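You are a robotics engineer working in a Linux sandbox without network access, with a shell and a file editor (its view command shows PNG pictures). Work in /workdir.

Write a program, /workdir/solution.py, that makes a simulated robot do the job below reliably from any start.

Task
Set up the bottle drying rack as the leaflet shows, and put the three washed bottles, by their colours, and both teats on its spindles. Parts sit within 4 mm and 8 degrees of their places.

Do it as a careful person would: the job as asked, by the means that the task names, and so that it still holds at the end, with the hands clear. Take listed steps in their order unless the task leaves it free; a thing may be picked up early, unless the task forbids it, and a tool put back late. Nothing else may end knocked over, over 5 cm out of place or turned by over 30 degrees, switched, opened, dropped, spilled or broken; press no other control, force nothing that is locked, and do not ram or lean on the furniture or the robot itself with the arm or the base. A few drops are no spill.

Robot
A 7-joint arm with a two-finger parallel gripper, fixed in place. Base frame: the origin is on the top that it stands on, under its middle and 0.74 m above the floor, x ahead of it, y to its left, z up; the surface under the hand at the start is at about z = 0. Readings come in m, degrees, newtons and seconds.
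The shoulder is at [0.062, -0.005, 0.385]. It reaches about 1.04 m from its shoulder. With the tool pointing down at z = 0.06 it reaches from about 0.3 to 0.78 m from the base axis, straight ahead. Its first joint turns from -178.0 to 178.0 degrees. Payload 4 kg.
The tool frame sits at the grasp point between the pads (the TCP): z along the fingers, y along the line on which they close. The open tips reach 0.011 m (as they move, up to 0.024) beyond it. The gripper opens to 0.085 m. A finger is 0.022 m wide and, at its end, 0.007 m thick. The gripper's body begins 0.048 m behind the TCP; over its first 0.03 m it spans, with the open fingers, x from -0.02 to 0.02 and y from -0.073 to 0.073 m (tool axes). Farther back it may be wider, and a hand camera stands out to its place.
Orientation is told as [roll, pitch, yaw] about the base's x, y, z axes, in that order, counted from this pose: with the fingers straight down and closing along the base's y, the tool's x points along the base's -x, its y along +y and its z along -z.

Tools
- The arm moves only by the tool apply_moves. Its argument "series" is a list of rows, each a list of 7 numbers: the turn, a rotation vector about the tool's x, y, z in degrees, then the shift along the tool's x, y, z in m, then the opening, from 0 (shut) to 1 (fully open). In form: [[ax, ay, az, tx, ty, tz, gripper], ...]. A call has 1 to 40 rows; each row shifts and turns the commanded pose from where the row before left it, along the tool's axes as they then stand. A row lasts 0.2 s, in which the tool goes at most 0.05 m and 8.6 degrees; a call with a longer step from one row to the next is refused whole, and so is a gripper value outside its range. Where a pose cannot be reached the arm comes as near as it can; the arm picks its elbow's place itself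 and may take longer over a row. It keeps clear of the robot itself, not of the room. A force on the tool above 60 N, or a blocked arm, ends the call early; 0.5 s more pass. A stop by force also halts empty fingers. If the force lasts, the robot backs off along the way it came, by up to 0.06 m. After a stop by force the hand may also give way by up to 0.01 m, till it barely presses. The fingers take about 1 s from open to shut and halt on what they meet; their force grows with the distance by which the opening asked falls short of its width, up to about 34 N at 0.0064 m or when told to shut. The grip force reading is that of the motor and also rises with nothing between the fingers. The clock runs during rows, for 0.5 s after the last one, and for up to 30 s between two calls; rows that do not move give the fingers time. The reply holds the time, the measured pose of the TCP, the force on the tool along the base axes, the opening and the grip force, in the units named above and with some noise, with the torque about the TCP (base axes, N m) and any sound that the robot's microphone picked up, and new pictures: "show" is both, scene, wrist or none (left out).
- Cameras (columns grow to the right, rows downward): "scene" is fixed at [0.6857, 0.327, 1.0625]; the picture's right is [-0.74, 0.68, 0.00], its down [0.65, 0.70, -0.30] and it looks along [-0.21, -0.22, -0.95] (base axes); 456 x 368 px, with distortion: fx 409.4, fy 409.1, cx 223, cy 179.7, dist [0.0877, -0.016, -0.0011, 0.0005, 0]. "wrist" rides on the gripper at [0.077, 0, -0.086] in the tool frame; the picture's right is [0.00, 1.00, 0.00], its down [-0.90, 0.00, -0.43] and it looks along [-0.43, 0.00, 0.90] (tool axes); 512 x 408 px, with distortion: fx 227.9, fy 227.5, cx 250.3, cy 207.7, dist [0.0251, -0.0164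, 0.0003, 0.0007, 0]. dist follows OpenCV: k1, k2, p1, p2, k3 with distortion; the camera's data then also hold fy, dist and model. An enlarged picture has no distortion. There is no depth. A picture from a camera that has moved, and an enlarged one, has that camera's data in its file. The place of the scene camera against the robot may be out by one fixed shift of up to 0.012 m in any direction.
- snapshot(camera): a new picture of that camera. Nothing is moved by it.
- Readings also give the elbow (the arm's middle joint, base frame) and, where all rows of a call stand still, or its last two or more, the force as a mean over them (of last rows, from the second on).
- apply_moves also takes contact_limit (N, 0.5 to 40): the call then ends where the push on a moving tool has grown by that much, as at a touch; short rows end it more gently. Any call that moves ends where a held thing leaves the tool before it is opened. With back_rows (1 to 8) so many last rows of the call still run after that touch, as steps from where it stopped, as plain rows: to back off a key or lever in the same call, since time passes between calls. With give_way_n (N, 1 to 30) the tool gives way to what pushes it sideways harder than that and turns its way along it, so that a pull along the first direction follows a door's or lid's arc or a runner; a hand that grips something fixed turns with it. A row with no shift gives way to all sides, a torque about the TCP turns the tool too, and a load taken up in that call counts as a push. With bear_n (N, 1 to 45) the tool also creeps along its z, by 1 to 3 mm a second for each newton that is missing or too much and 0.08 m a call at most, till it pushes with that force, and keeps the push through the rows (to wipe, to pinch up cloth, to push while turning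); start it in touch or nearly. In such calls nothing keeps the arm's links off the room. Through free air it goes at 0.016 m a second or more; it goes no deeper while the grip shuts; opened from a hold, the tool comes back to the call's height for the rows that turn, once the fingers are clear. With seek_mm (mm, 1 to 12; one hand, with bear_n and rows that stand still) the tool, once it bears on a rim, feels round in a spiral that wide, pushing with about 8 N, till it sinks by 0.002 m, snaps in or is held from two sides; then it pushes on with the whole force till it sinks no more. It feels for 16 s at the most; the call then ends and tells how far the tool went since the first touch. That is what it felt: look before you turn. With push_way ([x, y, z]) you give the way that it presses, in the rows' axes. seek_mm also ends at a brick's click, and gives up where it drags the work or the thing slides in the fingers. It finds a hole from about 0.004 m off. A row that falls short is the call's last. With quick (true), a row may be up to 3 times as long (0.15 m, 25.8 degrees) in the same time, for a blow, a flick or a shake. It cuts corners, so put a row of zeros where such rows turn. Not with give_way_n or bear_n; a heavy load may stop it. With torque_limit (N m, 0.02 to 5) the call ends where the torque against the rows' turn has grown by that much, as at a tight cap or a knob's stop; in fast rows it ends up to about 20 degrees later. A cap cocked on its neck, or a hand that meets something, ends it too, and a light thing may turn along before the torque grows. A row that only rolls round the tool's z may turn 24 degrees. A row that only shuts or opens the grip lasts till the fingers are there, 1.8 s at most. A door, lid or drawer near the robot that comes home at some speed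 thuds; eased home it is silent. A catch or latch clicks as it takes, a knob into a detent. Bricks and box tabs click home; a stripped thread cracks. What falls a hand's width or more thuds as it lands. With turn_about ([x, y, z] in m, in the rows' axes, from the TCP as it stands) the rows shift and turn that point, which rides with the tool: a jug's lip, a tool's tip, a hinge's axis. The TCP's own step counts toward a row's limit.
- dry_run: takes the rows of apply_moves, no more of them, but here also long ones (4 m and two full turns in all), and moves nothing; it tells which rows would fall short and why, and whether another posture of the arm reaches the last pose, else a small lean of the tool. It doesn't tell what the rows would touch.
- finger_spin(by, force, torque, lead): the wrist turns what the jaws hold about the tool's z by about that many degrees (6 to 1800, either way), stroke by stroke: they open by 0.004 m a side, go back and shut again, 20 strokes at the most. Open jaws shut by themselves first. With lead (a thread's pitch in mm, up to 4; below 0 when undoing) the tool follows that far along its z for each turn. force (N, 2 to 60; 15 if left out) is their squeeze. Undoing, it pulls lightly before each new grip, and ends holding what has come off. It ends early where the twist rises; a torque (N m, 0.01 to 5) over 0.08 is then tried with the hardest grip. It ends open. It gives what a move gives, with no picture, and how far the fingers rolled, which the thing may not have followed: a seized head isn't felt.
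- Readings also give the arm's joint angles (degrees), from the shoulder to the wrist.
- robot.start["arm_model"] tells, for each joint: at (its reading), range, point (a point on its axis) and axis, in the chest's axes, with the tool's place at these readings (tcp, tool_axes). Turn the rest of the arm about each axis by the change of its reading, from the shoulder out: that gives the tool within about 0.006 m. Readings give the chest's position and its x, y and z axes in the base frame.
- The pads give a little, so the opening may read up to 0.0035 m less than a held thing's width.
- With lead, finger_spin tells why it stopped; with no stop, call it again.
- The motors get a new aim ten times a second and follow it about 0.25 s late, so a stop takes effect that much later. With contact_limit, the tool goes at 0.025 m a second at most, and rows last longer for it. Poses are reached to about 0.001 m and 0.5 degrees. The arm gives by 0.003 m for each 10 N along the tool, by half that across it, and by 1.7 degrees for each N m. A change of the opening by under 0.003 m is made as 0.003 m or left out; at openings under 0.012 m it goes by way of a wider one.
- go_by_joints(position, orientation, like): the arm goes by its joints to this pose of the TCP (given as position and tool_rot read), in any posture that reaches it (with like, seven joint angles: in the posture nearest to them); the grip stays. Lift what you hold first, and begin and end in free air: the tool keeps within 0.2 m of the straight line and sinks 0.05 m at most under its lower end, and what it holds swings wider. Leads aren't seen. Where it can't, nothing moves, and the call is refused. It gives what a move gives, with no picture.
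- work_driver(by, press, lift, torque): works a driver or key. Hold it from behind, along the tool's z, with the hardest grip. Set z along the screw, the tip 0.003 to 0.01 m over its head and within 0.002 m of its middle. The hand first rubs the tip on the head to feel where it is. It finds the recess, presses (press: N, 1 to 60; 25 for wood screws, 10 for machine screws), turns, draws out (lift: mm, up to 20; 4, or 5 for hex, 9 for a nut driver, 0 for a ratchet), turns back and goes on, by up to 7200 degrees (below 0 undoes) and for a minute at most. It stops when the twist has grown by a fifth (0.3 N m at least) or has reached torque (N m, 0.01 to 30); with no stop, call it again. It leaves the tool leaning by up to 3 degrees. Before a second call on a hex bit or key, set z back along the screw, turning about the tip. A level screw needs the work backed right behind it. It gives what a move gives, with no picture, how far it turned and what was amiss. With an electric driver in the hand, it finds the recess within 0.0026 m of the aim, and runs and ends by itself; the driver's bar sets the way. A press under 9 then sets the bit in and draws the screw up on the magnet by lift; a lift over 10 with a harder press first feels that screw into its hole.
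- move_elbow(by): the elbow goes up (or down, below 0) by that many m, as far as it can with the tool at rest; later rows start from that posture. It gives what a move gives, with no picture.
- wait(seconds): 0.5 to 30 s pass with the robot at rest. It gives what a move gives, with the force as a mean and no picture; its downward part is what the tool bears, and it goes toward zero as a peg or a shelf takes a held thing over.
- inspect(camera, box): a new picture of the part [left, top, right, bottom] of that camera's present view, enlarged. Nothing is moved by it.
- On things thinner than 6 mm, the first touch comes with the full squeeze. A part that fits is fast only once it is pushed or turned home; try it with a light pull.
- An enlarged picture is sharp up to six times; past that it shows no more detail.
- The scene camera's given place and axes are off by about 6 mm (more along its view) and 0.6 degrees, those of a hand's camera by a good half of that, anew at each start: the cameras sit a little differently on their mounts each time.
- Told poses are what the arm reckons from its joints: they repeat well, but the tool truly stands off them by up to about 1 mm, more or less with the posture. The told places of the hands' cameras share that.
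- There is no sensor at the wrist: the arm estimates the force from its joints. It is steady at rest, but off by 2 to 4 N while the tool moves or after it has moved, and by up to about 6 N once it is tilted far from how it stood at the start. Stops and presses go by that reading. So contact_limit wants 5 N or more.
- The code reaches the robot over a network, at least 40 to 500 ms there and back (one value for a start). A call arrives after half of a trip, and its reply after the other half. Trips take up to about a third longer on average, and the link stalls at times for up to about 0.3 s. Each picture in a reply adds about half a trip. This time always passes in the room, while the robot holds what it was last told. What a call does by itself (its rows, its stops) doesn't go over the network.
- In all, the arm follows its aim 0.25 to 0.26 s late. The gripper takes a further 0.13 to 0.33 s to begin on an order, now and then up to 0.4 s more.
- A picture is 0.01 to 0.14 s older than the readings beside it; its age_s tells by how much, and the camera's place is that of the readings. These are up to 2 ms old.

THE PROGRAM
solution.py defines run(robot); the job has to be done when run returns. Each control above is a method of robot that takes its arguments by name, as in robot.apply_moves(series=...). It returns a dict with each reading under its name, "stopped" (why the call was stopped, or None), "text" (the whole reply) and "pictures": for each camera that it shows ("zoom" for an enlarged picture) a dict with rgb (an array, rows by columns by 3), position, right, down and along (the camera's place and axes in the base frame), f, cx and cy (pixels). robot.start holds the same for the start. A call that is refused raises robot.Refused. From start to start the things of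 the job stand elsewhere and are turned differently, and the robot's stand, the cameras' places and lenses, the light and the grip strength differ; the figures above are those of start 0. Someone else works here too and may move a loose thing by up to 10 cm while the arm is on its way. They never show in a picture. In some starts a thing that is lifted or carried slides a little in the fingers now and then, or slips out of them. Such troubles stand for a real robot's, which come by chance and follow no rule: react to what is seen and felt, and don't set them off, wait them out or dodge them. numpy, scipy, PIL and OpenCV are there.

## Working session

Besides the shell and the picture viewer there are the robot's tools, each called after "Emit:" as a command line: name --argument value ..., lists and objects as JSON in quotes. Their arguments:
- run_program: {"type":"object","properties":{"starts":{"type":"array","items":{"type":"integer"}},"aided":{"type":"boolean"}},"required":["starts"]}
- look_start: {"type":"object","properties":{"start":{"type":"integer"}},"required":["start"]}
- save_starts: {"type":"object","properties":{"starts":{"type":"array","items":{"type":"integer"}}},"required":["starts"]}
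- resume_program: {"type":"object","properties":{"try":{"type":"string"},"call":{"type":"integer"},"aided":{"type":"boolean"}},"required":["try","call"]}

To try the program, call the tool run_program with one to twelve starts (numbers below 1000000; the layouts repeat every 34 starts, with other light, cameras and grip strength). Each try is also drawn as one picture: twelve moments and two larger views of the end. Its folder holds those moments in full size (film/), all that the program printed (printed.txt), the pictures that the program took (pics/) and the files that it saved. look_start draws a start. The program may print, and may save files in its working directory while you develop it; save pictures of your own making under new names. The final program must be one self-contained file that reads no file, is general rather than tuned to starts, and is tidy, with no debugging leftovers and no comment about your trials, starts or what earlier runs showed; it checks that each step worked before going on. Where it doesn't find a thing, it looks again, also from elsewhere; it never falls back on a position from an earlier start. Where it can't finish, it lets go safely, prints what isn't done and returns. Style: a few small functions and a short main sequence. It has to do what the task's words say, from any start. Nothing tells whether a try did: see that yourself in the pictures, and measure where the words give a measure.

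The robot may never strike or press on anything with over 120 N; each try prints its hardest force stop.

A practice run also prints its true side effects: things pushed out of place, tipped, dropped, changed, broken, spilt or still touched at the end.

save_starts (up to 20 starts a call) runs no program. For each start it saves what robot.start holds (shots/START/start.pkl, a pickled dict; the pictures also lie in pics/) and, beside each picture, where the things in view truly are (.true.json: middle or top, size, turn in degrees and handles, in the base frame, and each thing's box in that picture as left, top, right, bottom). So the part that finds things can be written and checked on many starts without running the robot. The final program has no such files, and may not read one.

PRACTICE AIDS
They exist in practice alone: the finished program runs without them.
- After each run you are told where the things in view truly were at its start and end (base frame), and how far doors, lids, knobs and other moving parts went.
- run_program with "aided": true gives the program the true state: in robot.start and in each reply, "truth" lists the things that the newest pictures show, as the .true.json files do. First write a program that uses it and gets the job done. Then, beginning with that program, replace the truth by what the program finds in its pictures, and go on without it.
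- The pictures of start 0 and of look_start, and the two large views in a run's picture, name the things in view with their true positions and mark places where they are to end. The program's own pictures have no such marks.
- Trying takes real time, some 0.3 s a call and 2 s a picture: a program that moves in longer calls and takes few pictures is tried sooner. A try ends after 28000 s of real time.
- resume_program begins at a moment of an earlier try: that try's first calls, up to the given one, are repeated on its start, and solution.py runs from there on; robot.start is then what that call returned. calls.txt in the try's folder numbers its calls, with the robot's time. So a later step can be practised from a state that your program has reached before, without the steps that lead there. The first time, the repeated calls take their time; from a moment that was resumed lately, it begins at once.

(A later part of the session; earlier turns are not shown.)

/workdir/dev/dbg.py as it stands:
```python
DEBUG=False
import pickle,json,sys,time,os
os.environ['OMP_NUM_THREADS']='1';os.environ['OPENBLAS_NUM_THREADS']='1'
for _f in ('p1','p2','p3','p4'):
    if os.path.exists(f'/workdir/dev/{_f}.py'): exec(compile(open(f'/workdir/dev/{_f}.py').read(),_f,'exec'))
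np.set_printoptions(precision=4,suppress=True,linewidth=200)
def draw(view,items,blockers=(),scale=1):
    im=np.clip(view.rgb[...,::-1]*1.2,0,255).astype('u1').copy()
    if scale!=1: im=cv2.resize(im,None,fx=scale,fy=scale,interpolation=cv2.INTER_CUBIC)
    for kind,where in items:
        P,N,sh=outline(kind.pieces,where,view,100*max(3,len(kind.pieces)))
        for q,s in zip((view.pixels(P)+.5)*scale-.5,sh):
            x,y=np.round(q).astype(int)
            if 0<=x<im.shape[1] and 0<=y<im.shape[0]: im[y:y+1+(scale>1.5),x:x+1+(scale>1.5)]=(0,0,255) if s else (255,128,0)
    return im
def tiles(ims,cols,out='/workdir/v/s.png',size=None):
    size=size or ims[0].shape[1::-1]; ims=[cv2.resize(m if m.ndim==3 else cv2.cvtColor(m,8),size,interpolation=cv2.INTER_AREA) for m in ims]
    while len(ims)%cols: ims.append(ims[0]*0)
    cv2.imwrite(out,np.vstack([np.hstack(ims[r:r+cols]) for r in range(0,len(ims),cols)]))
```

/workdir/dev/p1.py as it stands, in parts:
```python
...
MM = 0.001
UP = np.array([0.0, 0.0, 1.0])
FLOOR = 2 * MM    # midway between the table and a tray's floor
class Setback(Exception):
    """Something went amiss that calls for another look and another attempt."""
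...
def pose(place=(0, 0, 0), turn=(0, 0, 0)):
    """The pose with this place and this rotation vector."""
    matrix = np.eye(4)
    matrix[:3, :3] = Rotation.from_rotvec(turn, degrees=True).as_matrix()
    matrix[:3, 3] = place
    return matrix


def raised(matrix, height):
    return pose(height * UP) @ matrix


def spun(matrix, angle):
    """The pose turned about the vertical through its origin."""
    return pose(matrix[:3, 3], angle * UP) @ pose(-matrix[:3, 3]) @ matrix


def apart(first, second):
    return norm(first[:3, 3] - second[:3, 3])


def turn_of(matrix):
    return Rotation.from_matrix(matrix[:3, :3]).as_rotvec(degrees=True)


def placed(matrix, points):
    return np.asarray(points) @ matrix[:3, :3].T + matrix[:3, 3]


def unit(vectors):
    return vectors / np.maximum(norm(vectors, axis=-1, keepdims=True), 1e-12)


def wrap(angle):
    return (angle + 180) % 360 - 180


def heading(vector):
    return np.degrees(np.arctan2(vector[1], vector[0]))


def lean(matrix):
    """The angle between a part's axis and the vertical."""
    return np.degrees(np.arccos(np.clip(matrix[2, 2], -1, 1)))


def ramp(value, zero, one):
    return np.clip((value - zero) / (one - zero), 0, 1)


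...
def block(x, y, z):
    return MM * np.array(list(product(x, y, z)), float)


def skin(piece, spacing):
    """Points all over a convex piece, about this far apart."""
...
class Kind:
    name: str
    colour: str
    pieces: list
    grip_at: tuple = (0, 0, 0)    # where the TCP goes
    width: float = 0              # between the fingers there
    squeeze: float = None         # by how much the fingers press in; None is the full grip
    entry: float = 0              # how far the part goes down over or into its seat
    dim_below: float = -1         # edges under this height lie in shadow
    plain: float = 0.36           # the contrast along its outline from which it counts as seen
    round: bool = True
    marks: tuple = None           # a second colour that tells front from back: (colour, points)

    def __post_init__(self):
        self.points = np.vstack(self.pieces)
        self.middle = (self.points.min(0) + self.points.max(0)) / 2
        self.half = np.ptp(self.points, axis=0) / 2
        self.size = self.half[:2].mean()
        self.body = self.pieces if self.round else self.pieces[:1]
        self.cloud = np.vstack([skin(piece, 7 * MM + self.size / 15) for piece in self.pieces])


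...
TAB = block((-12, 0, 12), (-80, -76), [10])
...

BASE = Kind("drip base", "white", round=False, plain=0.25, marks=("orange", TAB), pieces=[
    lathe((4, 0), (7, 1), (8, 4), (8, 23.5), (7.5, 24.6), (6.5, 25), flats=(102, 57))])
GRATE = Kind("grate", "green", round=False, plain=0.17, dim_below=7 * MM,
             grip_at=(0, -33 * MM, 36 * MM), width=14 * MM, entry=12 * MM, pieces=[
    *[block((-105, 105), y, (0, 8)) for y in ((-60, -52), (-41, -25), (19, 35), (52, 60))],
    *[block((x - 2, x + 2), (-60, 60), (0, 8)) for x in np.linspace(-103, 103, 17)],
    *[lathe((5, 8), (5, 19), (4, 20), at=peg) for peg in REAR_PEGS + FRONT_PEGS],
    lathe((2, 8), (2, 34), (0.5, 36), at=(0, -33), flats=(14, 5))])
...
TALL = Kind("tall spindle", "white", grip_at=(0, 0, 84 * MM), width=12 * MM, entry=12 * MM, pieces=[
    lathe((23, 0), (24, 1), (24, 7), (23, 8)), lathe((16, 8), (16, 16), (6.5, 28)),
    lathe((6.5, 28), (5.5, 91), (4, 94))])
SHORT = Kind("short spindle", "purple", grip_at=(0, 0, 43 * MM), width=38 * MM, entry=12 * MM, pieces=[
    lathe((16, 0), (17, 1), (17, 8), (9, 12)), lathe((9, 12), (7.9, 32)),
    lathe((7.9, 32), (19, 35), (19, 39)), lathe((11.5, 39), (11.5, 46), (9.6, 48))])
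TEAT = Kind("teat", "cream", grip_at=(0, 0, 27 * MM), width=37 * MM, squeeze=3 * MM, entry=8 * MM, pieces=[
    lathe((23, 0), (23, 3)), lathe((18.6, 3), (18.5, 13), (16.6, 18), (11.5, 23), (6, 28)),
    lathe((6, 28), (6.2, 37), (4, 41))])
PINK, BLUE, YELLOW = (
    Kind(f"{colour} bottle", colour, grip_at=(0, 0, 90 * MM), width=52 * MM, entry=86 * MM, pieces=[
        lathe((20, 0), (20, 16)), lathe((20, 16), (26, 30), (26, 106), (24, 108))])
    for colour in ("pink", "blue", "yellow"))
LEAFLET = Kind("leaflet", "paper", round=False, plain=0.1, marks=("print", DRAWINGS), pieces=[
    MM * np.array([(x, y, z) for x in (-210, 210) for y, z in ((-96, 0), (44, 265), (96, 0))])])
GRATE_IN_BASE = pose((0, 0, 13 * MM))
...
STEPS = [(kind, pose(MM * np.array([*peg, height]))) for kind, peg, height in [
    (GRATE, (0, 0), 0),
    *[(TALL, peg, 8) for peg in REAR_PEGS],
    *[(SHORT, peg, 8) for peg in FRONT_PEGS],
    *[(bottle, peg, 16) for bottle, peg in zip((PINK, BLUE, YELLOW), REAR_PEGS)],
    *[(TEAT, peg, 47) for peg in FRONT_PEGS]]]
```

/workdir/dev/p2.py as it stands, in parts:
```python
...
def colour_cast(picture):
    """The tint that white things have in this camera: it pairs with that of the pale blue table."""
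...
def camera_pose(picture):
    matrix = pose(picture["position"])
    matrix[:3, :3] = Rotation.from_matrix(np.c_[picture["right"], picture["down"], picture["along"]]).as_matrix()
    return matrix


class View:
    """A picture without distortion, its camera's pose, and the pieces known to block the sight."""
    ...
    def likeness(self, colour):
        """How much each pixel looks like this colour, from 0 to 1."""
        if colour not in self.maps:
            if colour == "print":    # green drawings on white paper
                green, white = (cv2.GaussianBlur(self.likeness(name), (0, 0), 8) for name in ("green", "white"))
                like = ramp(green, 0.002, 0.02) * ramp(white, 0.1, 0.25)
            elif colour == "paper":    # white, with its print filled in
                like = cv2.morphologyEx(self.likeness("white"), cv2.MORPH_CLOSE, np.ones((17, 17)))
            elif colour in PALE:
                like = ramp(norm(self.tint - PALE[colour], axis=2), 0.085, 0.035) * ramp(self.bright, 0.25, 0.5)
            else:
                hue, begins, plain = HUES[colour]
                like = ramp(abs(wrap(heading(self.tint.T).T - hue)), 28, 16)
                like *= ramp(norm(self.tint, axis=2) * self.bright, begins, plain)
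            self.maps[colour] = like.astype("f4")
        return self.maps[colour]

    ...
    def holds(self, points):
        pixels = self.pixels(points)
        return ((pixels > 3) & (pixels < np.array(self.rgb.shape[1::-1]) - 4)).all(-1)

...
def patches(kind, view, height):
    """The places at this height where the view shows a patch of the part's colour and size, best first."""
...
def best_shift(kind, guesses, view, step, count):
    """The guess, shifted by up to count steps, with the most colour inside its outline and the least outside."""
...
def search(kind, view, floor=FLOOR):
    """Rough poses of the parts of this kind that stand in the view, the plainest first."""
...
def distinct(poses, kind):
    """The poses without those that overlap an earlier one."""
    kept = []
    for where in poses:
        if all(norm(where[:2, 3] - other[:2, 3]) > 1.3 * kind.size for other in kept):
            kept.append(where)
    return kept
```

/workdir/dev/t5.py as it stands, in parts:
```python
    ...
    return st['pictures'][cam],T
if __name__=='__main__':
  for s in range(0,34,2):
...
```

View /workdir/v/s.png

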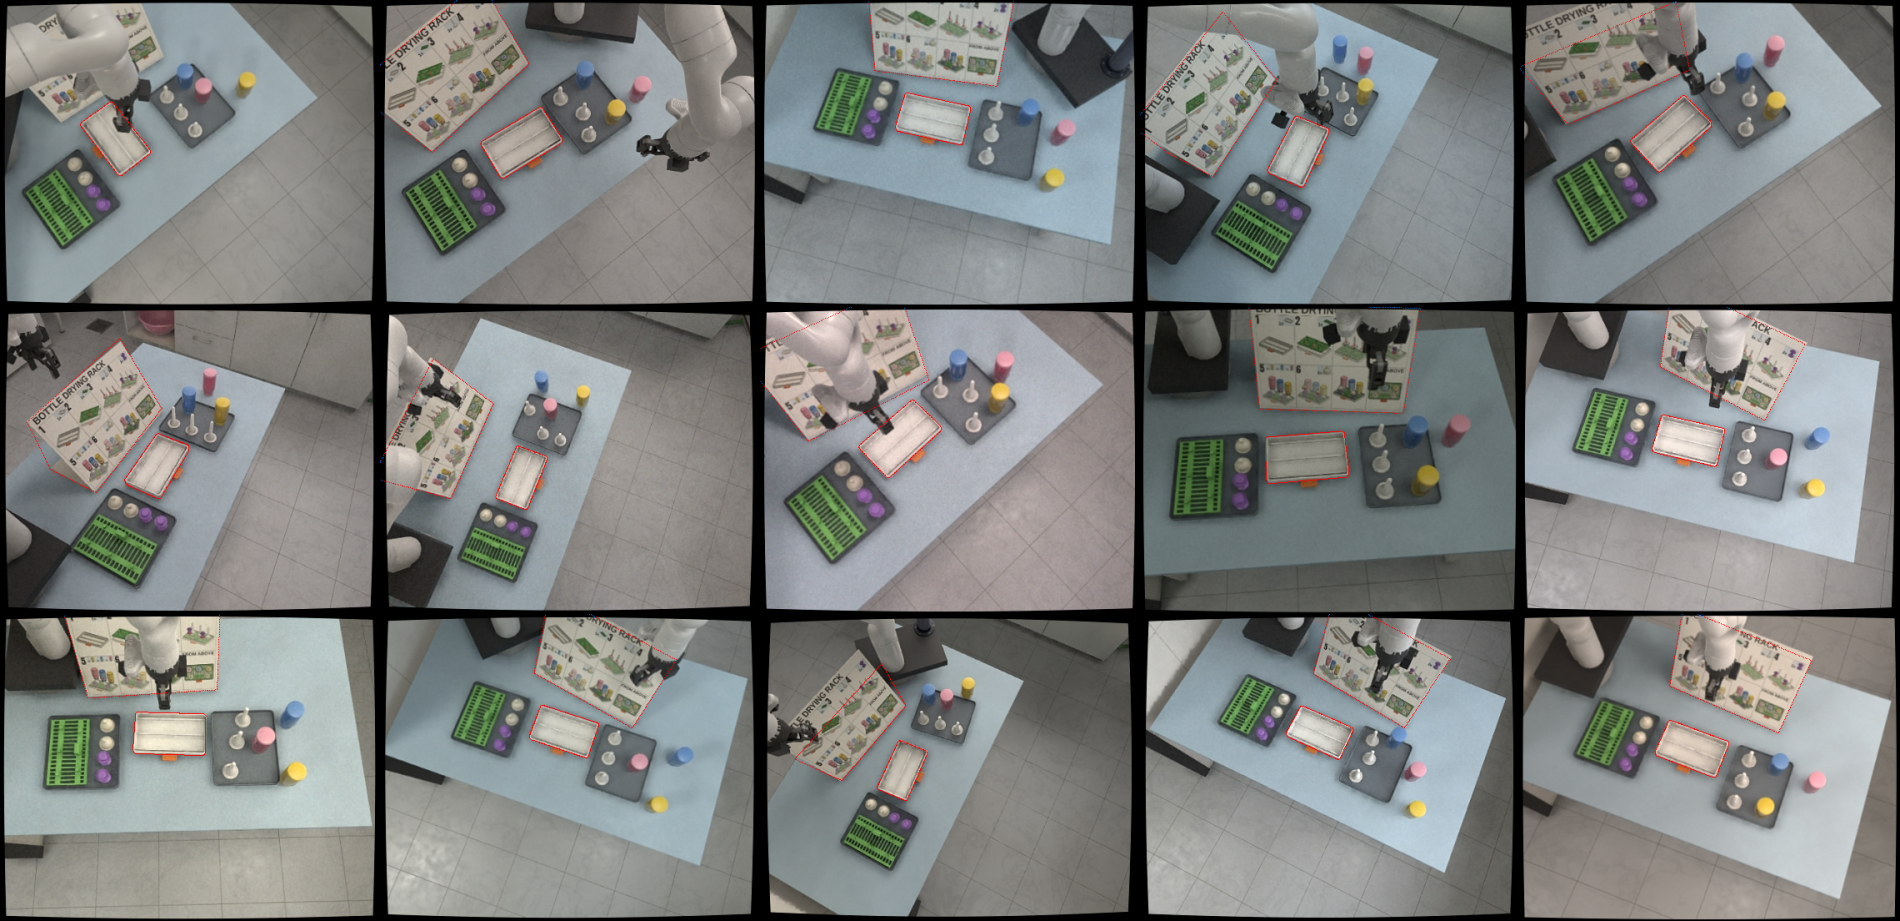

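```bash
cd /workdir && sed -i '/if DEBUG: print/d' dev/p2.py && cat > dev/p3.py <<'E'


# ---------------------------------------------------------------- the arm

SHOULDER = np.array([0.06, 0.0, 0.385])
UPPER_ARM, FOREARM, HAND = 0.421, 0.314, 0.31
FULL_OPENING = 85 * MM
STAND = skin(block((-130, 125), (-155, 275), (0, 105)), 20 * MM)
FINGERS_DOWN = pose(turn=(180, 0, 0))


def hand_pose(place, facing, tilt=0):
    """Fingers down with the camera toward the heading facing; tilt swings the fingertips that way."""
    return pose(place, facing * UP) @ pose(turn=(0, -tilt, 0)) @ FINGERS_DOWN


def hand_blocks(opening):
    """The hand in the tool's axes: pads, finger links and palm, then wrist and camera."""
    half = min(opening / 2 / MM, 43)
    tip = 11 + 13 * np.sqrt(1 - (half / 43) ** 2)
    return [*[block((-11, 11), (side * half, side * (half + 12)), (tip - 38, tip)) for side in (-1, 1)],
            *[block((-19, 19), (side * half, side * (half + 30)), (-48, tip - 32)) for side in (-1, 1)],
            block((-20, 20), (-73, 73), (-78, -48)),
            block((-47, 47), (-50, 50), (-360, -70)), block((40, 100), (-45, 45), (-125, -70))]


def gap(blocks, where, cloud):
    """The least distance from these blocks, in this pose, to the cloud's points; at most 0.1."""
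    lows, highs = np.min(blocks, axis=1)[:, None], np.max(blocks, axis=1)[:, None]
    points = placed(inv(where), cloud)
    points = points[((points > lows.min(0) - 0.1) & (points < highs.max(0) + 0.1)).all(1)]
    beyond = np.maximum(lows - points, points - highs)
    return np.min(norm(np.maximum(beyond, 0), axis=2) + np.minimum(beyond.max(2), 0), initial=0.1)


def stance(tcp, roll_near=0):
    """A pose as the arm takes it: heading, radius, height, the hand's roll and its swing from the vertical."""
    offset, attitude = tcp[:3, 3] - SHOULDER, tcp @ FINGERS_DOWN
    *_, z, w = Rotation.from_matrix(attitude[:3, :3]).as_quat()
    facing = 2 * heading((w, z))
    roll = roll_near + wrap(facing - heading(offset) - roll_near)
    return np.array([heading(offset), norm(offset[:2]), tcp[2, 3], roll, *turn_of(spun(attitude, -facing))[:2]])


def pose_of(values):
    bearing, radius, height, roll, *swing = values
    return (pose(SHOULDER * (1, 1, 0), bearing * UP) @ pose((radius, 0, height), roll * UP)
            @ pose(turn=(*swing, 0)) @ FINGERS_DOWN)


def reachable(tcp):
    wrist = placed(tcp, (0, 0, -HAND)) - SHOULDER
    span, outward = norm(wrist), unit(wrist * (1, 1, 0))
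    if not 0.255 < span < 0.718 or norm(wrist[:2]) < 0.15:
        return False
    dip = np.arccos((span ** 2 + FOREARM ** 2 - UPPER_ARM ** 2) / (2 * span * FOREARM)) - np.arcsin(wrist[2] / span)
    forearm = np.cos(dip) * outward - np.sin(dip) * UP
    roll = wrap(stance(tcp)[3] + heading(tcp[:3, 3] - SHOULDER) - heading(wrist))
    return forearm @ tcp[:3, 2] > np.cos(np.radians(110)) and abs(roll) < 152


def eased(between, stride=0.04):
    """Poses along the curve between(0..1), a row apart, with a gentle start and end."""
    probes = [between(share) for share in np.linspace(0, 1, 9)]
    rows = 8 * max(max(apart(a, b) / stride, norm(turn_of(inv(a) @ b)) / 7.5) for a, b in zip(probes, probes[1:]))
    count = int(rows) + 3
    speeds = np.cumsum([min(row + 1, count - row, 3) for row in range(count)])
    return [between(share) for share in speeds / speeds[-1]]


class Arm:
    def __init__(self, robot):
        self.robot = robot
        self.read(robot.start)
        self.aim, self.opening = self.tcp, min(self.width, FULL_OPENING)

    def read(self, reply):
        attitude = Rotation.from_euler("xyz", reply["tool_rot"], degrees=True).as_rotvec(degrees=True)
        self.tcp = pose(reply["position"], attitude) @ pose(turn=(0, 180, 0))
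        self.width, self.roll = reply["grip_width"], reply["joint angles"][-1]

    def follow(self, path, **options):
        """Go through these poses; return why the arm stopped early, or None."""
        for first in range(0, len(path), 40):
            goals = path[first:first + 40]
            steps = [inv(start) @ goal for start, goal in zip([self.aim, *goals], goals)]
            rows = [[*turn_of(step), *step[:3, 3], self.opening / FULL_OPENING] for step in steps]
            reply = self.robot.apply_moves(series=np.array(rows).tolist(), **options)
            self.read(reply)
            self.aim = goals[-1]
            if reply["stopped"]:
                self.aim = self.tcp
                return reply["stopped"]
        miss, twist = apart(self.aim, self.tcp), norm(turn_of(inv(self.aim) @ self.tcp))
        if miss > 1.5 * MM or twist > 0.7:
            self.aim = self.tcp
        return "the arm fell short" if miss > 8 * MM or twist > 4 else None

    def line(self, goal, stride=0.04):
        start, turn = self.aim, turn_of(inv(self.aim) @ goal)
        return eased(lambda share: pose(share * (goal - start)[:3, 3]) @ start @ pose(turn=share * turn), stride)

    def move(self, path):
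        if stopped := self.follow(path):
            raise Setback(stopped)

    def go(self, goal):
        self.move(self.line(goal))

    def feel(self, goal):
        """Go slowly toward the goal till something is touched; return the way that is left."""
        self.follow(self.line(goal, stride=4.5 * MM), contact_limit=10)
        return apart(self.tcp, goal)

    def travel(self, goal, is_clear):
        """Go up, across at the lowest height that is clear, and down to the goal."""
        start, end = stance(self.aim, self.roll), stance(goal)
        for height in np.arange(max(start[2], end[2]), 0.46, 0.01):
            corners = [start, np.r_[start[:2], height, start[3:]], np.r_[end[:2], height, end[3:]], end]
            if all(is_clear(pose_of(values)) for values in np.linspace(corners[1], corners[2], 30)):
                legs = [(a, b) for a, b in zip(corners, corners[1:]) if norm(b - a) > 1e-6]
                return self.move([step for a, b in legs for step in eased(lambda share: pose_of(a + share * (b - a)))])
        raise Setback("there is no clear way")

    def grip(self, opening):
        self.opening = float(np.clip(opening, 0, FULL_OPENING))
        self.follow([self.aim])


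class Cameras:
    """The two cameras, with the correction of the wrist camera's place on the hand."""

    def __init__(self, robot, arm):
        self.robot, self.arm = robot, arm
        self.first = robot.start["pictures"]["wrist"]
        self.mount, self.fix = inv(arm.tcp) @ camera_pose(self.first), np.eye(4)
        self.casts = {}

    def scene(self):
        picture = self.robot.snapshot(camera="scene")["pictures"]["scene"]
        return View(picture, camera_pose(picture), colour_cast(picture))

    def wrist(self, around=None, blockers=()):
        """A view from the wrist, enlarged around these points if any are given; its tcp is the hand's pose."""
        if around is None:
            picture = self.robot.snapshot(camera="wrist")["pictures"]["wrist"]
        else:
            picture = self.robot.inspect(camera="wrist", box=self.box(around))["pictures"]["zoom"]
        if "wrist" not in self.casts:
            self.casts["wrist"] = colour_cast(picture)
        tcp = camera_pose(picture) @ inv(self.mount)
        hand = [placed(tcp, piece) for piece in hand_blocks(self.arm.width)[:5]]
        view = View(picture, camera_pose(picture) @ self.fix, self.casts["wrist"], [*hand, *blockers])
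        view.tcp = tcp
        return view

    def box(self, points):
        rays = placed(inv(self.arm.tcp @ self.mount @ self.fix), points)
        pixels = self.first["f"] * rays[:, :2] / np.maximum(rays[:, 2:], 0.02) + (self.first["cx"], self.first["cy"])
        size = np.array(self.first["rgb"].shape[1::-1])
        pixels = np.clip(pixels, 0, size)
        half = size / 2 * min(np.max((np.ptp(pixels, axis=0) + 45) / size), 1)
        middle = np.clip((pixels.min(0) + pixels.max(0)) / 2, half, size - half)
        return np.r_[middle - half, middle + half].round().astype(int).tolist()
E
cat > dev/p4.py <<'E'


# ---------------------------------------------------------------- the job

# How far a guess may be off, along and about the axes.
STANDING = (5 * MM, 5 * MM, 2 * MM, 0.1, 0.1, 2)
LYING_FLAT = (4 * MM, 4 * MM, 0.5 * MM, 0.1, 0.1, 2)
IN_HAND = (3 * MM, 0.5 * MM, 3 * MM, 0.5, 3, 0.5)
FREE = (5 * MM, 5 * MM, 5 * MM, 2, 2, 2)
SURE = 0.55    # the share of an outline that has to be there
TILTS = (0, 10, -10, 18, -18, 26, 34, 42)


class Job:
    def __init__(self, robot):
        self.arm = Arm(robot)
        self.cameras = Cameras(robot, self.arm)
        self.todo, self.done = list(STEPS), []
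        self.loose = {kind: [] for kind, _ in STEPS}
        self.leaflet = None
        self.rack = None    # the pose of the seated grate, or the one that it will have
        self.held = None    # the part in the fingers and its pose in the tool's axes

    # ---- what stands where

    def base(self):
        return self.rack @ inv(GRATE_IN_BASE)

    def things(self, but=None):
        """Everything known on the table as (kind, pose), except what stands at the pose but."""
        things = [(kind, where) for kind, poses in self.loose.items() for where in poses]
        things += [(kind, self.rack @ seat) for kind, seat in self.done]
        things += [(BASE, self.base())] if self.rack is not None else []
        things += [(LEAFLET, self.leaflet)] if self.leaflet is not None else []
        return [(kind, where) for kind, where in things if but is None or apart(where, but) > 10 * MM]

    def cloud(self, but=None):
        return np.vstack([STAND, *[placed(where, kind.cloud) for kind, where in self.things(but)]])

    def in_the_open(self, where):
        """Whether a loose part can stand there: within reach, and neither in the leaflet nor in the rack."""
        def inside(frame, *half):
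            return frame is not None and (abs(placed(inv(frame), where[:3, 3])[:2]) < half).all()

        return (0.15 < norm(where[:2, 3] - SHOULDER[:2]) < 0.95
                and not inside(self.leaflet, 0.23, 0.2) and not inside(self.rack, 0.125, 0.08))

    def note(self, view):
        """Bring the list of loose parts up to date with this view."""
        for kind, known in self.loose.items():
            left = sum(kind is other for other, _ in self.todo) - (self.held is not None and self.held[0] is kind)
            seen = [where for where in search(kind, view) if self.in_the_open(where)] if left else []
            known = sorted(known, key=lambda where: view.holds(where[:3, 3]))
            self.loose[kind] = distinct(seen + known, kind)[:left]

    def note_fixtures(self, view):
        for where in search(LEAFLET, view)[:1] if self.leaflet is None else ():
            self.leaflet = where
        for where in search(BASE, view)[:1] if not self.done else ():
            self.rack = where @ pose(-FLOOR * UP) @ GRATE_IN_BASE

    def look_around(self, satisfied):
        """Look with both cameras, and again with the arm elsewhere, till satisfied."""
        view = self.cameras.scene()
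        middle = heading(view.eye - view.camera[:3, 2] * view.eye[2] / view.camera[2, 2] - SHOULDER)
        for turn in (None, -40, 40, 0, -75, 75):
            if turn is not None:
                self.travel(pose_of([middle + turn, 0.5, 0.36, 0, 0, -15]))
            for view in [view] if turn is None else [self.cameras.scene(), self.cameras.wrist()]:
                self.note_fixtures(view)
                self.note(view)
            if satisfied():
                return True
        return False

    # ---- moving

    def travel(self, goal):
        cloud, hand = self.cloud(), hand_blocks(max(self.arm.opening, self.arm.width))
        load = [(hand, np.eye(4))]
        if self.held:
            kind, hold = self.held
            load.append(([block(*np.c_[kind.middle - kind.half, kind.middle + kind.half] / MM)], hold))
        least = 0.33 if self.leaflet is None else 0.03

        def is_clear(tcp):
            return all(placed(tcp @ part, blocks)[..., 2].min() > least and gap(blocks, tcp @ part, cloud) > 18 * MM
                       for blocks, part in load)

        self.arm.travel(goal, is_clear)

    def best_turn(self, kind, where, hold, rise):
        """The roomiest pose of the hand that holds the part so at this place, with its rating."""
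        cloud, hand = self.cloud(but=where), hand_blocks(kind.width + kind.spare)
        cloud = cloud[norm(cloud[:, :2] - where[:2, 3], axis=1) < 0.3]
        options = [(-np.inf, None)]
        for angle in range(0, 360, 15) if kind.round else [0]:
            tcp = spun(where, angle) @ inv(hold)
            if reachable(tcp) and reachable(raised(tcp, rise)):
                room = min(gap(hand, tcp, cloud), 12 * MM)
                sight = gap([block((30, 80), (-20, 20), (-90, -20))], tcp, cloud)
                options.append((room + 0.1 * min(sight, 0.05) - 1e-5 * abs(stance(tcp)[3]), tcp))
        return max(options, key=lambda option: option[0])

    def plan_hold(self, kind, where, seat):
        """The pose of the hand that is best for taking the part here and for setting it on its seat."""
        options = []
        for tilt, facing in product(TILTS, [0] if kind.round else [0, 180]):
            hold = inv(raised(hand_pose(kind.grip_at, facing, tilt), 0.011 * abs(np.radians(tilt))))
            taking, grasp = self.best_turn(kind, where, hold, 0.1)
            setting, _ = self.best_turn(kind, self.rack @ seat, hold, kind.entry + 0.03)
            options.append((taking + setting - 2e-4 * abs(tilt), grasp))
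        return max(options, key=lambda option: option[0])[1]

    # ---- measuring

    def measure(self, kind, guess, slack, frame=None):
        """A close look at a thing: its pose, or None if it isn't about there."""
        view = self.cameras.wrist(placed(guess, kind.points), self.blockers(kind, guess))
        guesses = [guess] if kind.round or kind.marks or self.done or self.held else [guess, spun(guess, 180)]
        where, support = max((fit(kind, start, view, slack, frame) for start in guesses), key=lambda result: result[1])
        where, support = fit(kind, where, view, slack, frame, reach=2 * MM)
        self.view = view
        return where if support > SURE else None

    def blockers(self, kind, where):
        """The pieces of other things that may hide this one from the wrist camera."""
        eye = (self.arm.tcp @ self.cameras.mount)[:3, 3]
        others = [(other, place) for other, place in self.things() if other.round and apart(place, where) > 0.03
                  and (not kind.round or norm(place[:2, 3] - eye[:2]) < norm(where[:2, 3] - eye[:2]))]
        if self.held and self.held[0] is not kind:
            others.append((self.held[0], self.arm.tcp @ self.held[1]))
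        return [placed(place, piece) for other, place in others for piece in other.body]

    def lookout(self, where, roll, height=0.25, aside=0.0):
        """A pose from which the wrist camera looks down on this place."""
        facing = heading(where[:3, 3] - SHOULDER) + roll
        return hand_pose(where[:3, 3] + height * UP, facing) @ pose((0.2 * height - 0.077, aside, 0.086))

    def calibrate(self):
        """See the base from all sides, and correct the wrist camera's place so that the views agree."""
        sightings = []
        for roll, height, aside in ((-135, 0.31, 0.05), (-45, 0.23, -0.04), (45, 0.31, 0.05), (135, 0.23, -0.04)):
            self.travel(self.lookout(self.base(), roll, height, aside))
            view = self.cameras.wrist()
            self.note_fixtures(view)
            self.note(view)
            where = self.measure(BASE, self.base(), FREE)
            if where is None:
                raise Setback("the base is not where it was")
            sightings.append((self.view.camera @ inv(self.cameras.fix), inv(self.view.camera) @ where))
        corners = block((-110, 110), (-65, 65), [25])

        def disagreement(x):
            fix, base = pose(x[:3] * MM, x[3:6]), pose((*x[6:8] * MM, 0), x[8] * UP) @ self.base()
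            misses = [placed(camera @ fix @ seen, corners) - placed(base, corners) for camera, seen in sightings]
            return np.r_[np.ravel(misses) / MM, x[:6] * (0.1, 0.1, 0.1, 1, 1, 1)]

        result = least_squares(disagreement, np.zeros(9))
        if np.std(result.fun) > 1.2:
            raise Setback("the views of the base disagree")
        self.cameras.fix = pose(result.x[:3] * MM, result.x[3:6])
        self.rack = pose((*result.x[6:8] * MM, 0), result.x[8] * UP) @ self.rack

    def measure_rack(self):
        kind, offset = (GRATE, np.eye(4)) if self.done else (BASE, GRATE_IN_BASE)
        where = self.measure(kind, self.rack @ inv(offset), LYING_FLAT)
        if where is None:
            raise Setback("the rack is not where it was")
        self.rack = where @ offset

    def measure_held(self):
        kind, hold = self.held
        where = self.measure(kind, self.arm.tcp @ hold, IN_HAND, self.arm.tcp)
        if where is None:
            raise Setback(f"the {kind.name} is not in the fingers as it was")
        self.held = kind, inv(self.view.tcp) @ where

    # ---- the steps

    def survey(self):
        if not self.look_around(lambda: self.rack is not None and self.leaflet is not None) and self.rack is None:
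            raise Setback("the drip base is nowhere to be seen")
        self.calibrate()

    def approach(self, kind, seat):
        """Find a loose part and stand over it with open fingers; return its pose and the hand's to take it."""
        for _ in range(6):
            if not self.loose[kind] and not self.look_around(lambda: self.loose[kind]):
                break
            guess = self.loose[kind][0]
            grasp = self.plan_hold(kind, guess, seat)
            if grasp is not None:
                self.travel(raised(grasp, 0.1))
                self.note(self.cameras.wrist())
                guess = min(self.loose[kind], key=lambda where: apart(where, guess))
                where = self.measure(kind, guess, STANDING)
            self.loose[kind] = [other for other in self.loose[kind] if other is not guess]
            if grasp is not None and where is not None:
                self.loose[kind].insert(0, where)
                if (grasp := self.plan_hold(kind, where, seat)) is not None:
                    self.arm.grip(kind.width + kind.spare)
                    self.travel(raised(grasp, kind.half[2] * 2 - kind.grip_at[2] + 0.035))
                    return where, grasp
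        raise Setback(f"no {kind.name} was found within reach")

    def pick(self, kind, seat):
        guess, grasp = self.approach(kind, seat)
        where = self.measure(kind, guess, STANDING)
        if where is None:
            raise Setback(f"the {kind.name} has been moved")
        grasp = where @ inv(guess) @ grasp
        self.arm.go(raised(grasp, self.arm.tcp[2, 3] - grasp[2, 3] - 5 * MM))
        if self.arm.feel(grasp) > 4 * MM:
            raise Setback(f"the fingers met something on the way to the {kind.name}")
        self.arm.grip(kind.width - kind.squeeze if kind.squeeze else 0)
        if abs(self.arm.width - kind.width) > 5 * MM:
            raise Setback(f"the fingers did not close on the {kind.name}")
        hold = inv(self.arm.tcp) @ where
        hold[1, 3] -= placed(hold, kind.grip_at)[1]
        self.held = kind, hold
        del self.loose[kind][0]

    def put(self, kind, seat):
        for _ in range(4):
            _, goal = self.best_turn(kind, self.rack @ seat, self.held[1], kind.entry + 0.03)
            if goal is None:
                raise Setback(f"the {kind.name} cannot be brought to its seat as it is held")
            aim = inv(self.rack) @ goal @ self.held[1]
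            aside = self.rack[:3, 1] * (0 if self.done else 0.035)
            self.travel(pose(aside) @ raised(goal, kind.entry + 0.022))
            self.measure_rack()
            self.measure_held()
            goal = self.rack @ aim @ inv(self.held[1])
            self.arm.go(raised(goal, kind.entry + 0.012))
            if self.arm.feel(raised(goal, -4 * MM)) < 7.5 * MM:
                return self.release()
            self.arm.go(raised(goal, kind.entry + 0.022))
        raise Setback(f"the {kind.name} does not go home")

    def release(self):
        kind, _ = self.held
        self.arm.grip(kind.width + kind.spare)
        self.held = None
        self.arm.go(raised(self.arm.tcp, kind.half[2] * 2 - kind.grip_at[2] + 0.045))

    def sits(self, kind, seat):
        goal = self.rack @ seat
        where = self.measure(kind, goal, FREE)
        return where is not None and apart(where, goal) < 3.5 * MM and lean(where) < 6

    def mount(self, step):
        kind, seat = step
        for _ in range(5):
            try:
                if not self.held:
                    self.pick(kind, seat)
                self.put(kind, seat)
                if self.sits(kind, seat):
                    self.done.append(self.todo.pop(0))
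                    return
                raise Setback(f"the {kind.name} does not sit right")
            except Setback as setback:
                print(f"Setback: {setback}")
                raise


def run(robot):
    job = Job(robot)
    job.survey()
    while job.todo:
        job.mount(job.todo[0])
    job.travel(raised(job.arm.tcp, 0.3 - job.arm.tcp[2, 3]))
E
python3 - <<'E'
p=open('/workdir/dev/p1.py').read()
p=p.replace('''    squeeze: float = None ''','''    spare: float = 14 * MM        # by how much the fingers open wider to take it
    squeeze: float = None ''')
open('/workdir/dev/p1.py','w').write(p)
E
cat > dev/hooks.py <<'E'


# ======== DEV HOOKS
import pickle, time, traceback
np.set_printoptions(precision=1, suppress=True, linewidth=200)
KEY={BASE:'drip base',GRATE:'rack grate',TALL:'tall',SHORT:'short',TEAT:'teat',PINK:'pink',BLUE:'blue',YELLOW:'yellow',LEAFLET:'leaflet'}
LOG=[]; ST=dict(truth=[],t=0,n=0,pic=None)
def _truth_err(kind,W):
    T=[t for t in ST['truth'] if KEY[kind] in t['name']]
    if not T: return ''
    mid=kind.middle+((0,-.01,0) if kind is BASE else 0); c=placed(W,mid)
    t=min(T,key=lambda t:norm(c-t['centre'])); e=(c-t['centre'])*1e3
    return f"err {e} lean {lean(W):.1f}/{t['tilt']}"+('' if kind.round else f" yaw {wrap(heading(W[:3,0])-t['yaw']):.1f}")
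class Proxy:
    def __init__(s,r): s._r=r; s.start=r.start; s.Refused=r.Refused
    def __getattr__(s,name):
        f=getattr(s._r,name)
        def g(**k):
            r=f(**k); ST['n']+=1; ST['t']=r.get('time',ST['t'])
            if r.get('pictures'):
                ST['pic']=list(r['pictures'].values())[0]; t=r.get('truth') or []; ST['truth']=t['things'] if isinstance(t,dict) else t
            if r.get('stopped') and 'by as much as was asked' not in r['stopped']: print(f"  [{ST['n']}] t={ST['t']} STOP",r['stopped'][:200],np.array(r['position'])*1e3)
            if name=='apply_moves':
                snd=[l for l in r['text'].split('\n') if 'sound' in l or 'heard' in l]
                if snd: print(f"  [{ST['n']}] t={ST['t']}",snd)
                ST['last']=r
            return r
        return g
_fit=fit
def fit(*a,**k):
    r=_fit(*a,**k); ST['fit']=r; return r
_measure=Job.measure
def measure(self,kind,guess,slack,*a,**k):
    r=_measure(self,kind,guess,slack,*a,**k); W,s=ST['fit']
    import sys; who=sys._getframe(1).f_code.co_name
    print(f"  [{ST['n']}] {who:12s} {kind.name:13s} sup {s:.2f} moved {(W-guess)[:3,3]*1e3} {_truth_err(kind,W)}")
    v=self.view; LOG.append(dict(n=ST['n'],who=who,kind=kind.name,guess=guess,W=W,sup=s,pic=ST['pic'],camera=v.camera,tcp=v.tcp,blocked=v.blocked,cast=self.cameras.casts['wrist'],truth=ST['truth'],slack=slack))
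    return r
Job.measure=measure
_feel=Arm.feel
def feel(self,goal,*a,**k):
    r=_feel(self,goal,*a,**k); L=ST['last']
    print(f"  [{ST['n']}] feel left {(self.tcp-goal)[:3,3]*1e3} F {L['contact_force']} stop {bool(L['stopped'])} stance {stance(goal)*(1,1e3,1e3,1,1,1)} j7 {self.roll}"); return r
Arm.feel=feel
_grip=Arm.grip
def grip(self,o):
    _grip(self,o)
    if o<self.width+.0005: print(f"  [{ST['n']}] grip {self.width*1e3:.1f} {ST['last']['gripper_force']}")
Arm.grip=grip
_mount=Job.mount
def mount(self,step):
    print(f"== {step[0].name} t={ST['t']} call {ST['n']}"); return _mount(self,step)
Job.mount=mount
_ls=least_squares
def least_squares(f,x):
    r=_ls(f,x); print('calib',r.x.round(2).tolist(),'std %.2f'%np.std(r.fun)); return r
_run=run
def run(robot):
    try: _run(Proxy(robot))
    except Exception: print(traceback.format_exc()[-900:])
    finally:
        pickle.dump(LOG,open('log.pkl','wb')); print('end t',ST['t'],'calls',ST['n'])
E
cat > dev/build.sh <<'E'
#!/bin/bash
cd /workdir; cat dev/p1.py dev/p2.py dev/p3.py dev/p4.py > solution.py
[ "$1" = dev ] && cat dev/hooks.py >> solution.py
python3 -c "import ast;ast.parse(open('solution.py').read())" && wc -l solution.py
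E
chmod +x dev/build.sh; dev/build.sh dev; python3 -c "
exec(open('/workdir/dev/dbg.py').read())
T=hand_pose((.4,-.2,.1),40,20); print(stance(T), np.abs(pose_of(stance(T))-T).max(), reachable(T))
print(pose_of([0,.5,.36,0,0,-15]))
"
```

```text
864 solution.py
[-30.4655   0.3945   0.1     70.4655  -0.     -20.    ] 2.220446049250313e-16 True
[[ 0.9659 -0.      0.2588  0.56  ]
 [ 0.     -1.     -0.      0.    ]
 [ 0.2588  0.     -0.9659  0.36  ]
 [ 0.      0.      0.      1.    ]]
```

Emit:
run_program --starts '[4]' --aided true

```text
start 4: the program ran to its end; ended at 6 s after 4 calls; force stops 0; side effects: none; picture: runs/009_start4/film.png
truly, at the start (base frame, m): white drip base middle [0.407, -0.258, 0.013], turned 0.0 degrees; green rack grate middle [0.089, -0.26, 0.022], turned 90.0 degrees; tall white spindle middle [0.584, -0.336, 0.051], turned 0.0 degrees; tall white spindle middle [0.584, -0.26, 0.051], turned 0.0 degrees; tall white spindle middle [0.584, -0.184, 0.051], turned 0.0 degrees; short purple spindle middle [0.205, -0.346, 0.028], turned 0.0 degrees; short purple spindle middle [0.205, -0.292, 0.028], turned 0.0 degrees; washed pink bottle middle [0.775, -0.376, 0.054], turned 114.0 degrees; washed blue bottle middle [0.677, -0.184, 0.058], turned 0.0 degrees; washed yellow bottle middle [0.677, -0.336, 0.058], turned 0.0 degrees; washed silicone teat middle [0.205, -0.236, 0.025], turned 0.0 degrees; washed silicone teat middle [0.205, -0.176, 0.025], turned 0.0 degrees; grate tray middle [0.133, -0.26, 0.007], turned 0.0 degrees
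truly, at the end (base frame, m): white drip base middle [0.407, -0.258, 0.013], turned 0.0 degrees; green rack grate middle [0.089, -0.26, 0.022], turned 90.0 degrees; tall white spindle middle [0.584, -0.336, 0.051], turned 0.0 degrees; tall white spindle middle [0.584, -0.26, 0.051], turned 0.0 degrees; tall white spindle middle [0.584, -0.184, 0.051], turned 0.0 degrees; short purple spindle middle [0.205, -0.346, 0.028], turned 0.0 degrees; short purple spindle middle [0.205, -0.292, 0.028], turned 0.0 degrees; washed pink bottle middle [0.775, -0.376, 0.054], turned 114.0 degrees; washed blue bottle middle [0.677, -0.184, 0.058], turned 0.0 degrees; washed yellow bottle middle [0.677, -0.336, 0.058], turned 0.0 degrees; washed silicone teat middle [0.205, -0.236, 0.025], turned 0.0 degrees; washed silicone teat middle [0.205, -0.176, 0.025], turned 0.0 degrees; bottle rack leaflet middle [0.465, 0.014, 0.133], turned 7.0 degrees; washed bottle tray middle [0.632, -0.26, 0.007], turned 0.0 degrees; grate tray middle [0.133, -0.26, 0.007], turned 0.0 degrees
  [4] calibrate    drip base     sup 0.37 moved [-1.1 -0.4 -3.3] err [  3.1 -10.5  -3.8] lean 0.3/0 yaw -0.0
Traceback (most recent call last):
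  File "solution.py", line 861, in run
    try: _run(Proxy(robot))
         ~~~~^^^^^^^^^^^^^^
  File "solution.py", line 799, in run
    job.survey()
    ~~~~~~~~~~^^
  File "solution.py", line 713, in survey
    self.calibrate()
    ~~~~~~~~~~~~~~^^
  File "solution.py", line 679, in calibrate
    raise Setback("the base is not where it was")
<run_path>.Setback: the base is not where it was

end t 4.6 calls 4
```

```bash
cd /workdir && cat > dev/vw.py <<'E'
exec(open('/workdir/dev/dbg.py').read())
import glob
KINDS={k.name:k for k in (BASE,GRATE,TALL,SHORT,TEAT,PINK,BLUE,YELLOW,LEAFLET)}
def load(run): return pickle.load(open(glob.glob(f'/workdir/runs/{int(run):03d}_*/log.pkl')[0],'rb'))
def VV(e):
    v=View(e['pic'],e['camera'],e['cast']); v.blocked=e['blocked']; v.tcp=e['tcp']; return v
if __name__=='__main__' and len(sys.argv)>2 and sys.argv[0].endswith('vw.py'):
    L=load(sys.argv[1]); sel=sys.argv[2:]; ims=[]; maps='m' in sel
    for e in L:
        if str(e['n']) in sel or e['who'] in sel:
            v=VV(e); k=KINDS[e['kind']]; im=draw(v,[(k,e['W'])],scale=2); cv2.putText(im,f"{e['n']} {e['who']} {e['sup']:.2f}",(10,40),0,1.2,(0,255,255),2); ims.append(im)
            if maps: ims.append((v.likeness(k.colour)*255).astype('u1'))
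    c=2 if len(ims)<3 else 3 if len(ims)<7 else 4
    tiles(ims[:12],c,size={2:(640,512),3:(512,410),4:(420,336)}[c])
E
python3 dev/vw.py 9 4 m
```

```text
(no output)
```

View /workdir/v/s.png

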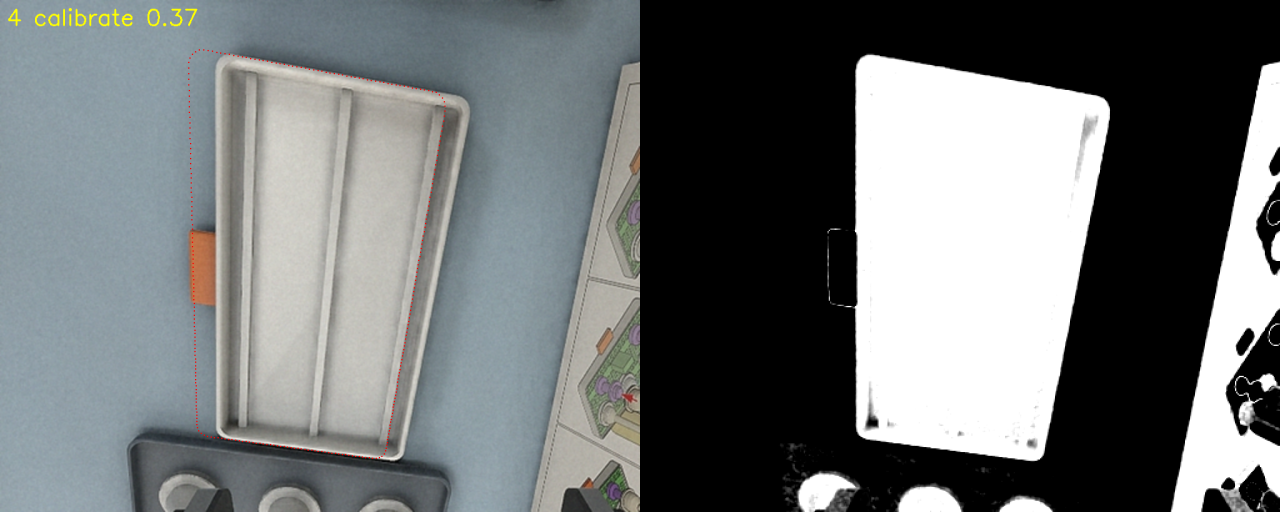

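```bash
cd /workdir && ls runs/009_start4/pics; cat runs/009_start4/calls.txt; cat >> dev/vw.py <<'E'
def pic_of(run,name):
    f=glob.glob(f'/workdir/runs/{int(run):03d}_*/pics/{name}*.png')[0]; d=json.load(open(f[:-4]+'.json')); d['rgb']=cv2.imread(f)[...,::-1]; return d
E
python3 - <<'E'
exec(open('/workdir/dev/vw.py').read())
import glob
f=sorted(glob.glob('/workdir/runs/009*/pics/*wrist.png'))[-1]; print(f)
p=pic_of(9,f.split('/')[-1][:-4]); print({k:v for k,v in p.items() if k!='rgb'})
v=View(p,camera_pose(p),colour_cast(p)); print(patches(BASE,v,.02), [W[:3,3] for W in search(BASE,v)], [W[:3,3] for W in search(LEAFLET,v)])
tiles([draw(v,[(BASE,W) for W in search(BASE,v)]),(v.likeness('orange')*255).astype('u1')],2)
E
```

```text
000_scene.json
000_scene.png
000_wrist.json
000_wrist.png
001_scene.json
001_scene.png
003_wrist.json
003_wrist.png
004_zoom.json
004_zoom.png
1 0.1 s snapshot
2 4.6 s apply_moves
3 4.8 s snapshot
4 5.6 s inspect
/workdir/runs/009_start4/pics/003_wrist.png
{'position': [0.3421, -0.2165, 0.3098], 'right': [-0.1513, 0.9885, -0.0027], 'down': [0.8915, 0.1375, 0.4315], 'along': [0.4269, 0.0629, -0.9021], 'f': 227.9, 'cx': 250.3, 'cy': 207.7, 'fy': 227.5, 'dist': [0.0251, -0.0164, 0.0003, 0.0007, 0], 'model': 'radial', 'age_s': 0.041}
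[[ 0.4046 -0.3127  0.02  ]] [] [array([0.4682, 0.0169, 0.002 ])]
```

```bash
cd /workdir && python3 - <<'E'
p=open('dev/p1.py').read()
p=p.replace('("orange", TAB)','("tab", TAB)')
open('dev/p1.py','w').write(p)
q=open('dev/p2.py').read()
q=q.replace('''            elif colour == "paper":''','''            elif colour == "tab":    # orange, widened for a rough match
                like = ramp(cv2.GaussianBlur(self.likeness("orange"), (0, 0), 6), 0, 0.2)
            elif colour == "paper":''')
open('dev/p2.py','w').write(q)
q=open('dev/p4.py').read()
a=q.index('        guesses = [guess] if kind.round'); b=q.index('    def blockers')
q=q[:a]+'''        self.view = view
        guesses = [guess, spun(guess, 180)] if kind is GRATE and slack is STANDING else [guess]
        for step in (0, 3 * MM):
            starts = [best_shift(kind, [start], view, step, 4)[1] for start in guesses] if step else guesses
            where, _ = max((fit(kind, start, view, slack, frame) for start in starts), key=lambda result: result[1])
            where, support = fit(kind, where, view, slack, frame, reach=2 * MM)
            if support > SURE:
                return where
        return None

'''+q[b:]
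open('dev/p4.py','w').write(q)
E
python3 dev/t6.py scene | grep "base"; dev/build.sh dev
```

```text
drip base 0.16s miss [] false [] err 0.024
870 solution.py
```

Emit:
run_program --starts '[4]' --aided true

```text
start 4: the program ran to its end; ended at 74 s after 39 calls; force stops 0; side effects: none; picture: runs/010_start4/film.png
truly, at the start (base frame, m): white drip base middle [0.407, -0.258, 0.013], turned 0.0 degrees; green rack grate middle [0.089, -0.26, 0.022], turned 90.0 degrees; tall white spindle middle [0.584, -0.336, 0.051], turned 0.0 degrees; tall white spindle middle [0.584, -0.26, 0.051], turned 0.0 degrees; tall white spindle middle [0.584, -0.184, 0.051], turned 0.0 degrees; short purple spindle middle [0.205, -0.346, 0.028], turned 0.0 degrees; short purple spindle middle [0.205, -0.292, 0.028], turned 0.0 degrees; washed pink bottle middle [0.775, -0.376, 0.054], turned 114.0 degrees; washed blue bottle middle [0.677, -0.184, 0.058], turned 0.0 degrees; washed yellow bottle middle [0.677, -0.336, 0.058], turned 0.0 degrees; washed silicone teat middle [0.205, -0.236, 0.025], turned 0.0 degrees; washed silicone teat middle [0.205, -0.176, 0.025], turned 0.0 degrees; grate tray middle [0.133, -0.26, 0.007], turned 0.0 degrees
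truly, at the end (base frame, m): white drip base middle [0.407, -0.258, 0.013], turned 0.0 degrees; green rack grate middle [0.408, -0.249, 0.031], turned 0.0 degrees; tall white spindle middle [0.584, -0.336, 0.051], turned 0.0 degrees; tall white spindle middle [0.584, -0.26, 0.051], turned 0.0 degrees; tall white spindle middle [0.584, -0.184, 0.051], turned 0.0 degrees; short purple spindle middle [0.205, -0.346, 0.028], turned 0.0 degrees; short purple spindle middle [0.205, -0.292, 0.028], turned 0.0 degrees; washed pink bottle middle [0.775, -0.376, 0.054], turned 114.0 degrees; washed blue bottle middle [0.677, -0.184, 0.058], turned 0.0 degrees; washed yellow bottle middle [0.677, -0.336, 0.058], turned 0.0 degrees; washed silicone teat middle [0.205, -0.236, 0.025], turned 0.0 degrees; washed silicone teat middle [0.205, -0.176, 0.025], turned 0.0 degrees; grate tray middle [0.133, -0.26, 0.007], turned 0.0 degrees; bottle rack leaflet middle [0.465, 0.014, 0.133], turned 7.0 degrees; washed bottle tray middle [0.632, -0.26, 0.007], turned 0.0 degrees
] calibrate    drip base     sup 1.00 moved [ 1.1 -0.6 -3.8] err [ 3.   2.5 -4.3] lean 0.2/0 yaw -0.0
  [7] calibrate    drip base     sup 1.00 moved [-1.1  1.6 -3.9] err [-1.4  2.6 -4.3] lean 0.4/0 yaw -0.1
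  [10] calibrate    drip base     sup 1.00 moved [-2.2 -0.8 -4.1] err [-0.4 -2.1 -4.6] lean 0.3/0 yaw -0.1
  [13] calibrate    drip base     sup 1.00 moved [ 1.3 -2.3 -3.7] err [ 3.2 -1.5 -4.2] lean 0.2/0 yaw -0.1
calib [-2.24, -0.93, -4.59, -0.13, 0.09, -0.11, -1.11, -0.87, 0.05] std 0.30
== grate t=22.3 call 13
  [16] approach     grate         sup 1.00 moved [-0.4  1.9  0.7] err [ 0.6 -0.7 -1.3] lean 0.1/0 yaw 0.1
  [19] pick         grate         sup 1.00 moved [-0.2  0.5  0.3] err [ 0.4 -0.2 -1. ] lean 0.2/0 yaw 0.0
  [21] feel left [-0.6  0.4  0.2] F [-0.8, -1.4, 0.2] stop False stance [-76.5 267.5  40.9 -13.4   0.    9.8] j7 -51.2
  [22] grip 13.9 25.5
  [24] measure_rack drip base     sup 0.56 moved [ 0.1 -0.3  0. ] err [ 1.2  0.1 -0.5] lean 0.0/0 yaw -0.0
  [25] measure_held grate         sup 1.00 moved [-0.5  0.8  0.1] err [ 0.9  0.2 -0.8] lean 0.1/0 yaw 0.3
  [27] feel left [ 0.9 -0.5  2.9] F [-2.4, 0.2, 5.9] stop False stance [ -38.9  448.6   47.4 -141.3   -0.1    9.9] j7 -129.4
  [28] grip 28.4 0.0
  [30] sits         grate         sup 0.98 moved [ 0.9 -1.2 -0.6] err [ 1.   0.  -0.6] lean 0.3/0 yaw -0.0
== tall spindle t=56.1 call 30
  [33] approach     tall spindle  sup 0.75 moved [ -4.1   3.8 -13.5] err [-379.9   26.3  -15.5] lean 0.0/0
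  [36] pick         tall spindle  sup 0.64 moved [-1.2 -0.6  3.1] err [-381.1   25.8  -12.5] lean 0.1/0
  [38] feel left [ 0.3 -0.8 -1. ] F [-1.3, -0.4, 1.7] stop False stance [-58.6 274.4  75.5  14.6  -0.   -0. ] j7 -43.5
  [39] grip 0.0 19.3
Setback: the fingers did not close on the tall spindle
Traceback (most recent call last):
  File "solution.py", line 867, in run
    try: _run(Proxy(robot))
         ~~~~^^^^^^^^^^^^^^
  File "solution.py", line 807, in run
    job.mount(job.todo[0])
    ~~~~~~~~~^^^^^^^^^^^^^
  File "solution.py", line 860, in mount
    print(f"== {step[0].name} t={ST['t']} call {ST['n']}"); return _mount(self,step)
                                                                   ~~~~~~^^^^^^^^^^^
  File "solution.py", line 792, in mount
    self.pick(kind, seat)
    ~~~~~~~~~^^^^^^^^^^^^
  File "solution.py", line 753, in pick
    raise Setback(f"the fingers did not close on the {kind.name}")
<run_path>.Setback: the fingers did not close on the tall spindle

end t 74.1 calls 39
```

```bash
cd /workdir; python3 dev/vw.py 10 24 25 33 m
```

```text
(no output)
```

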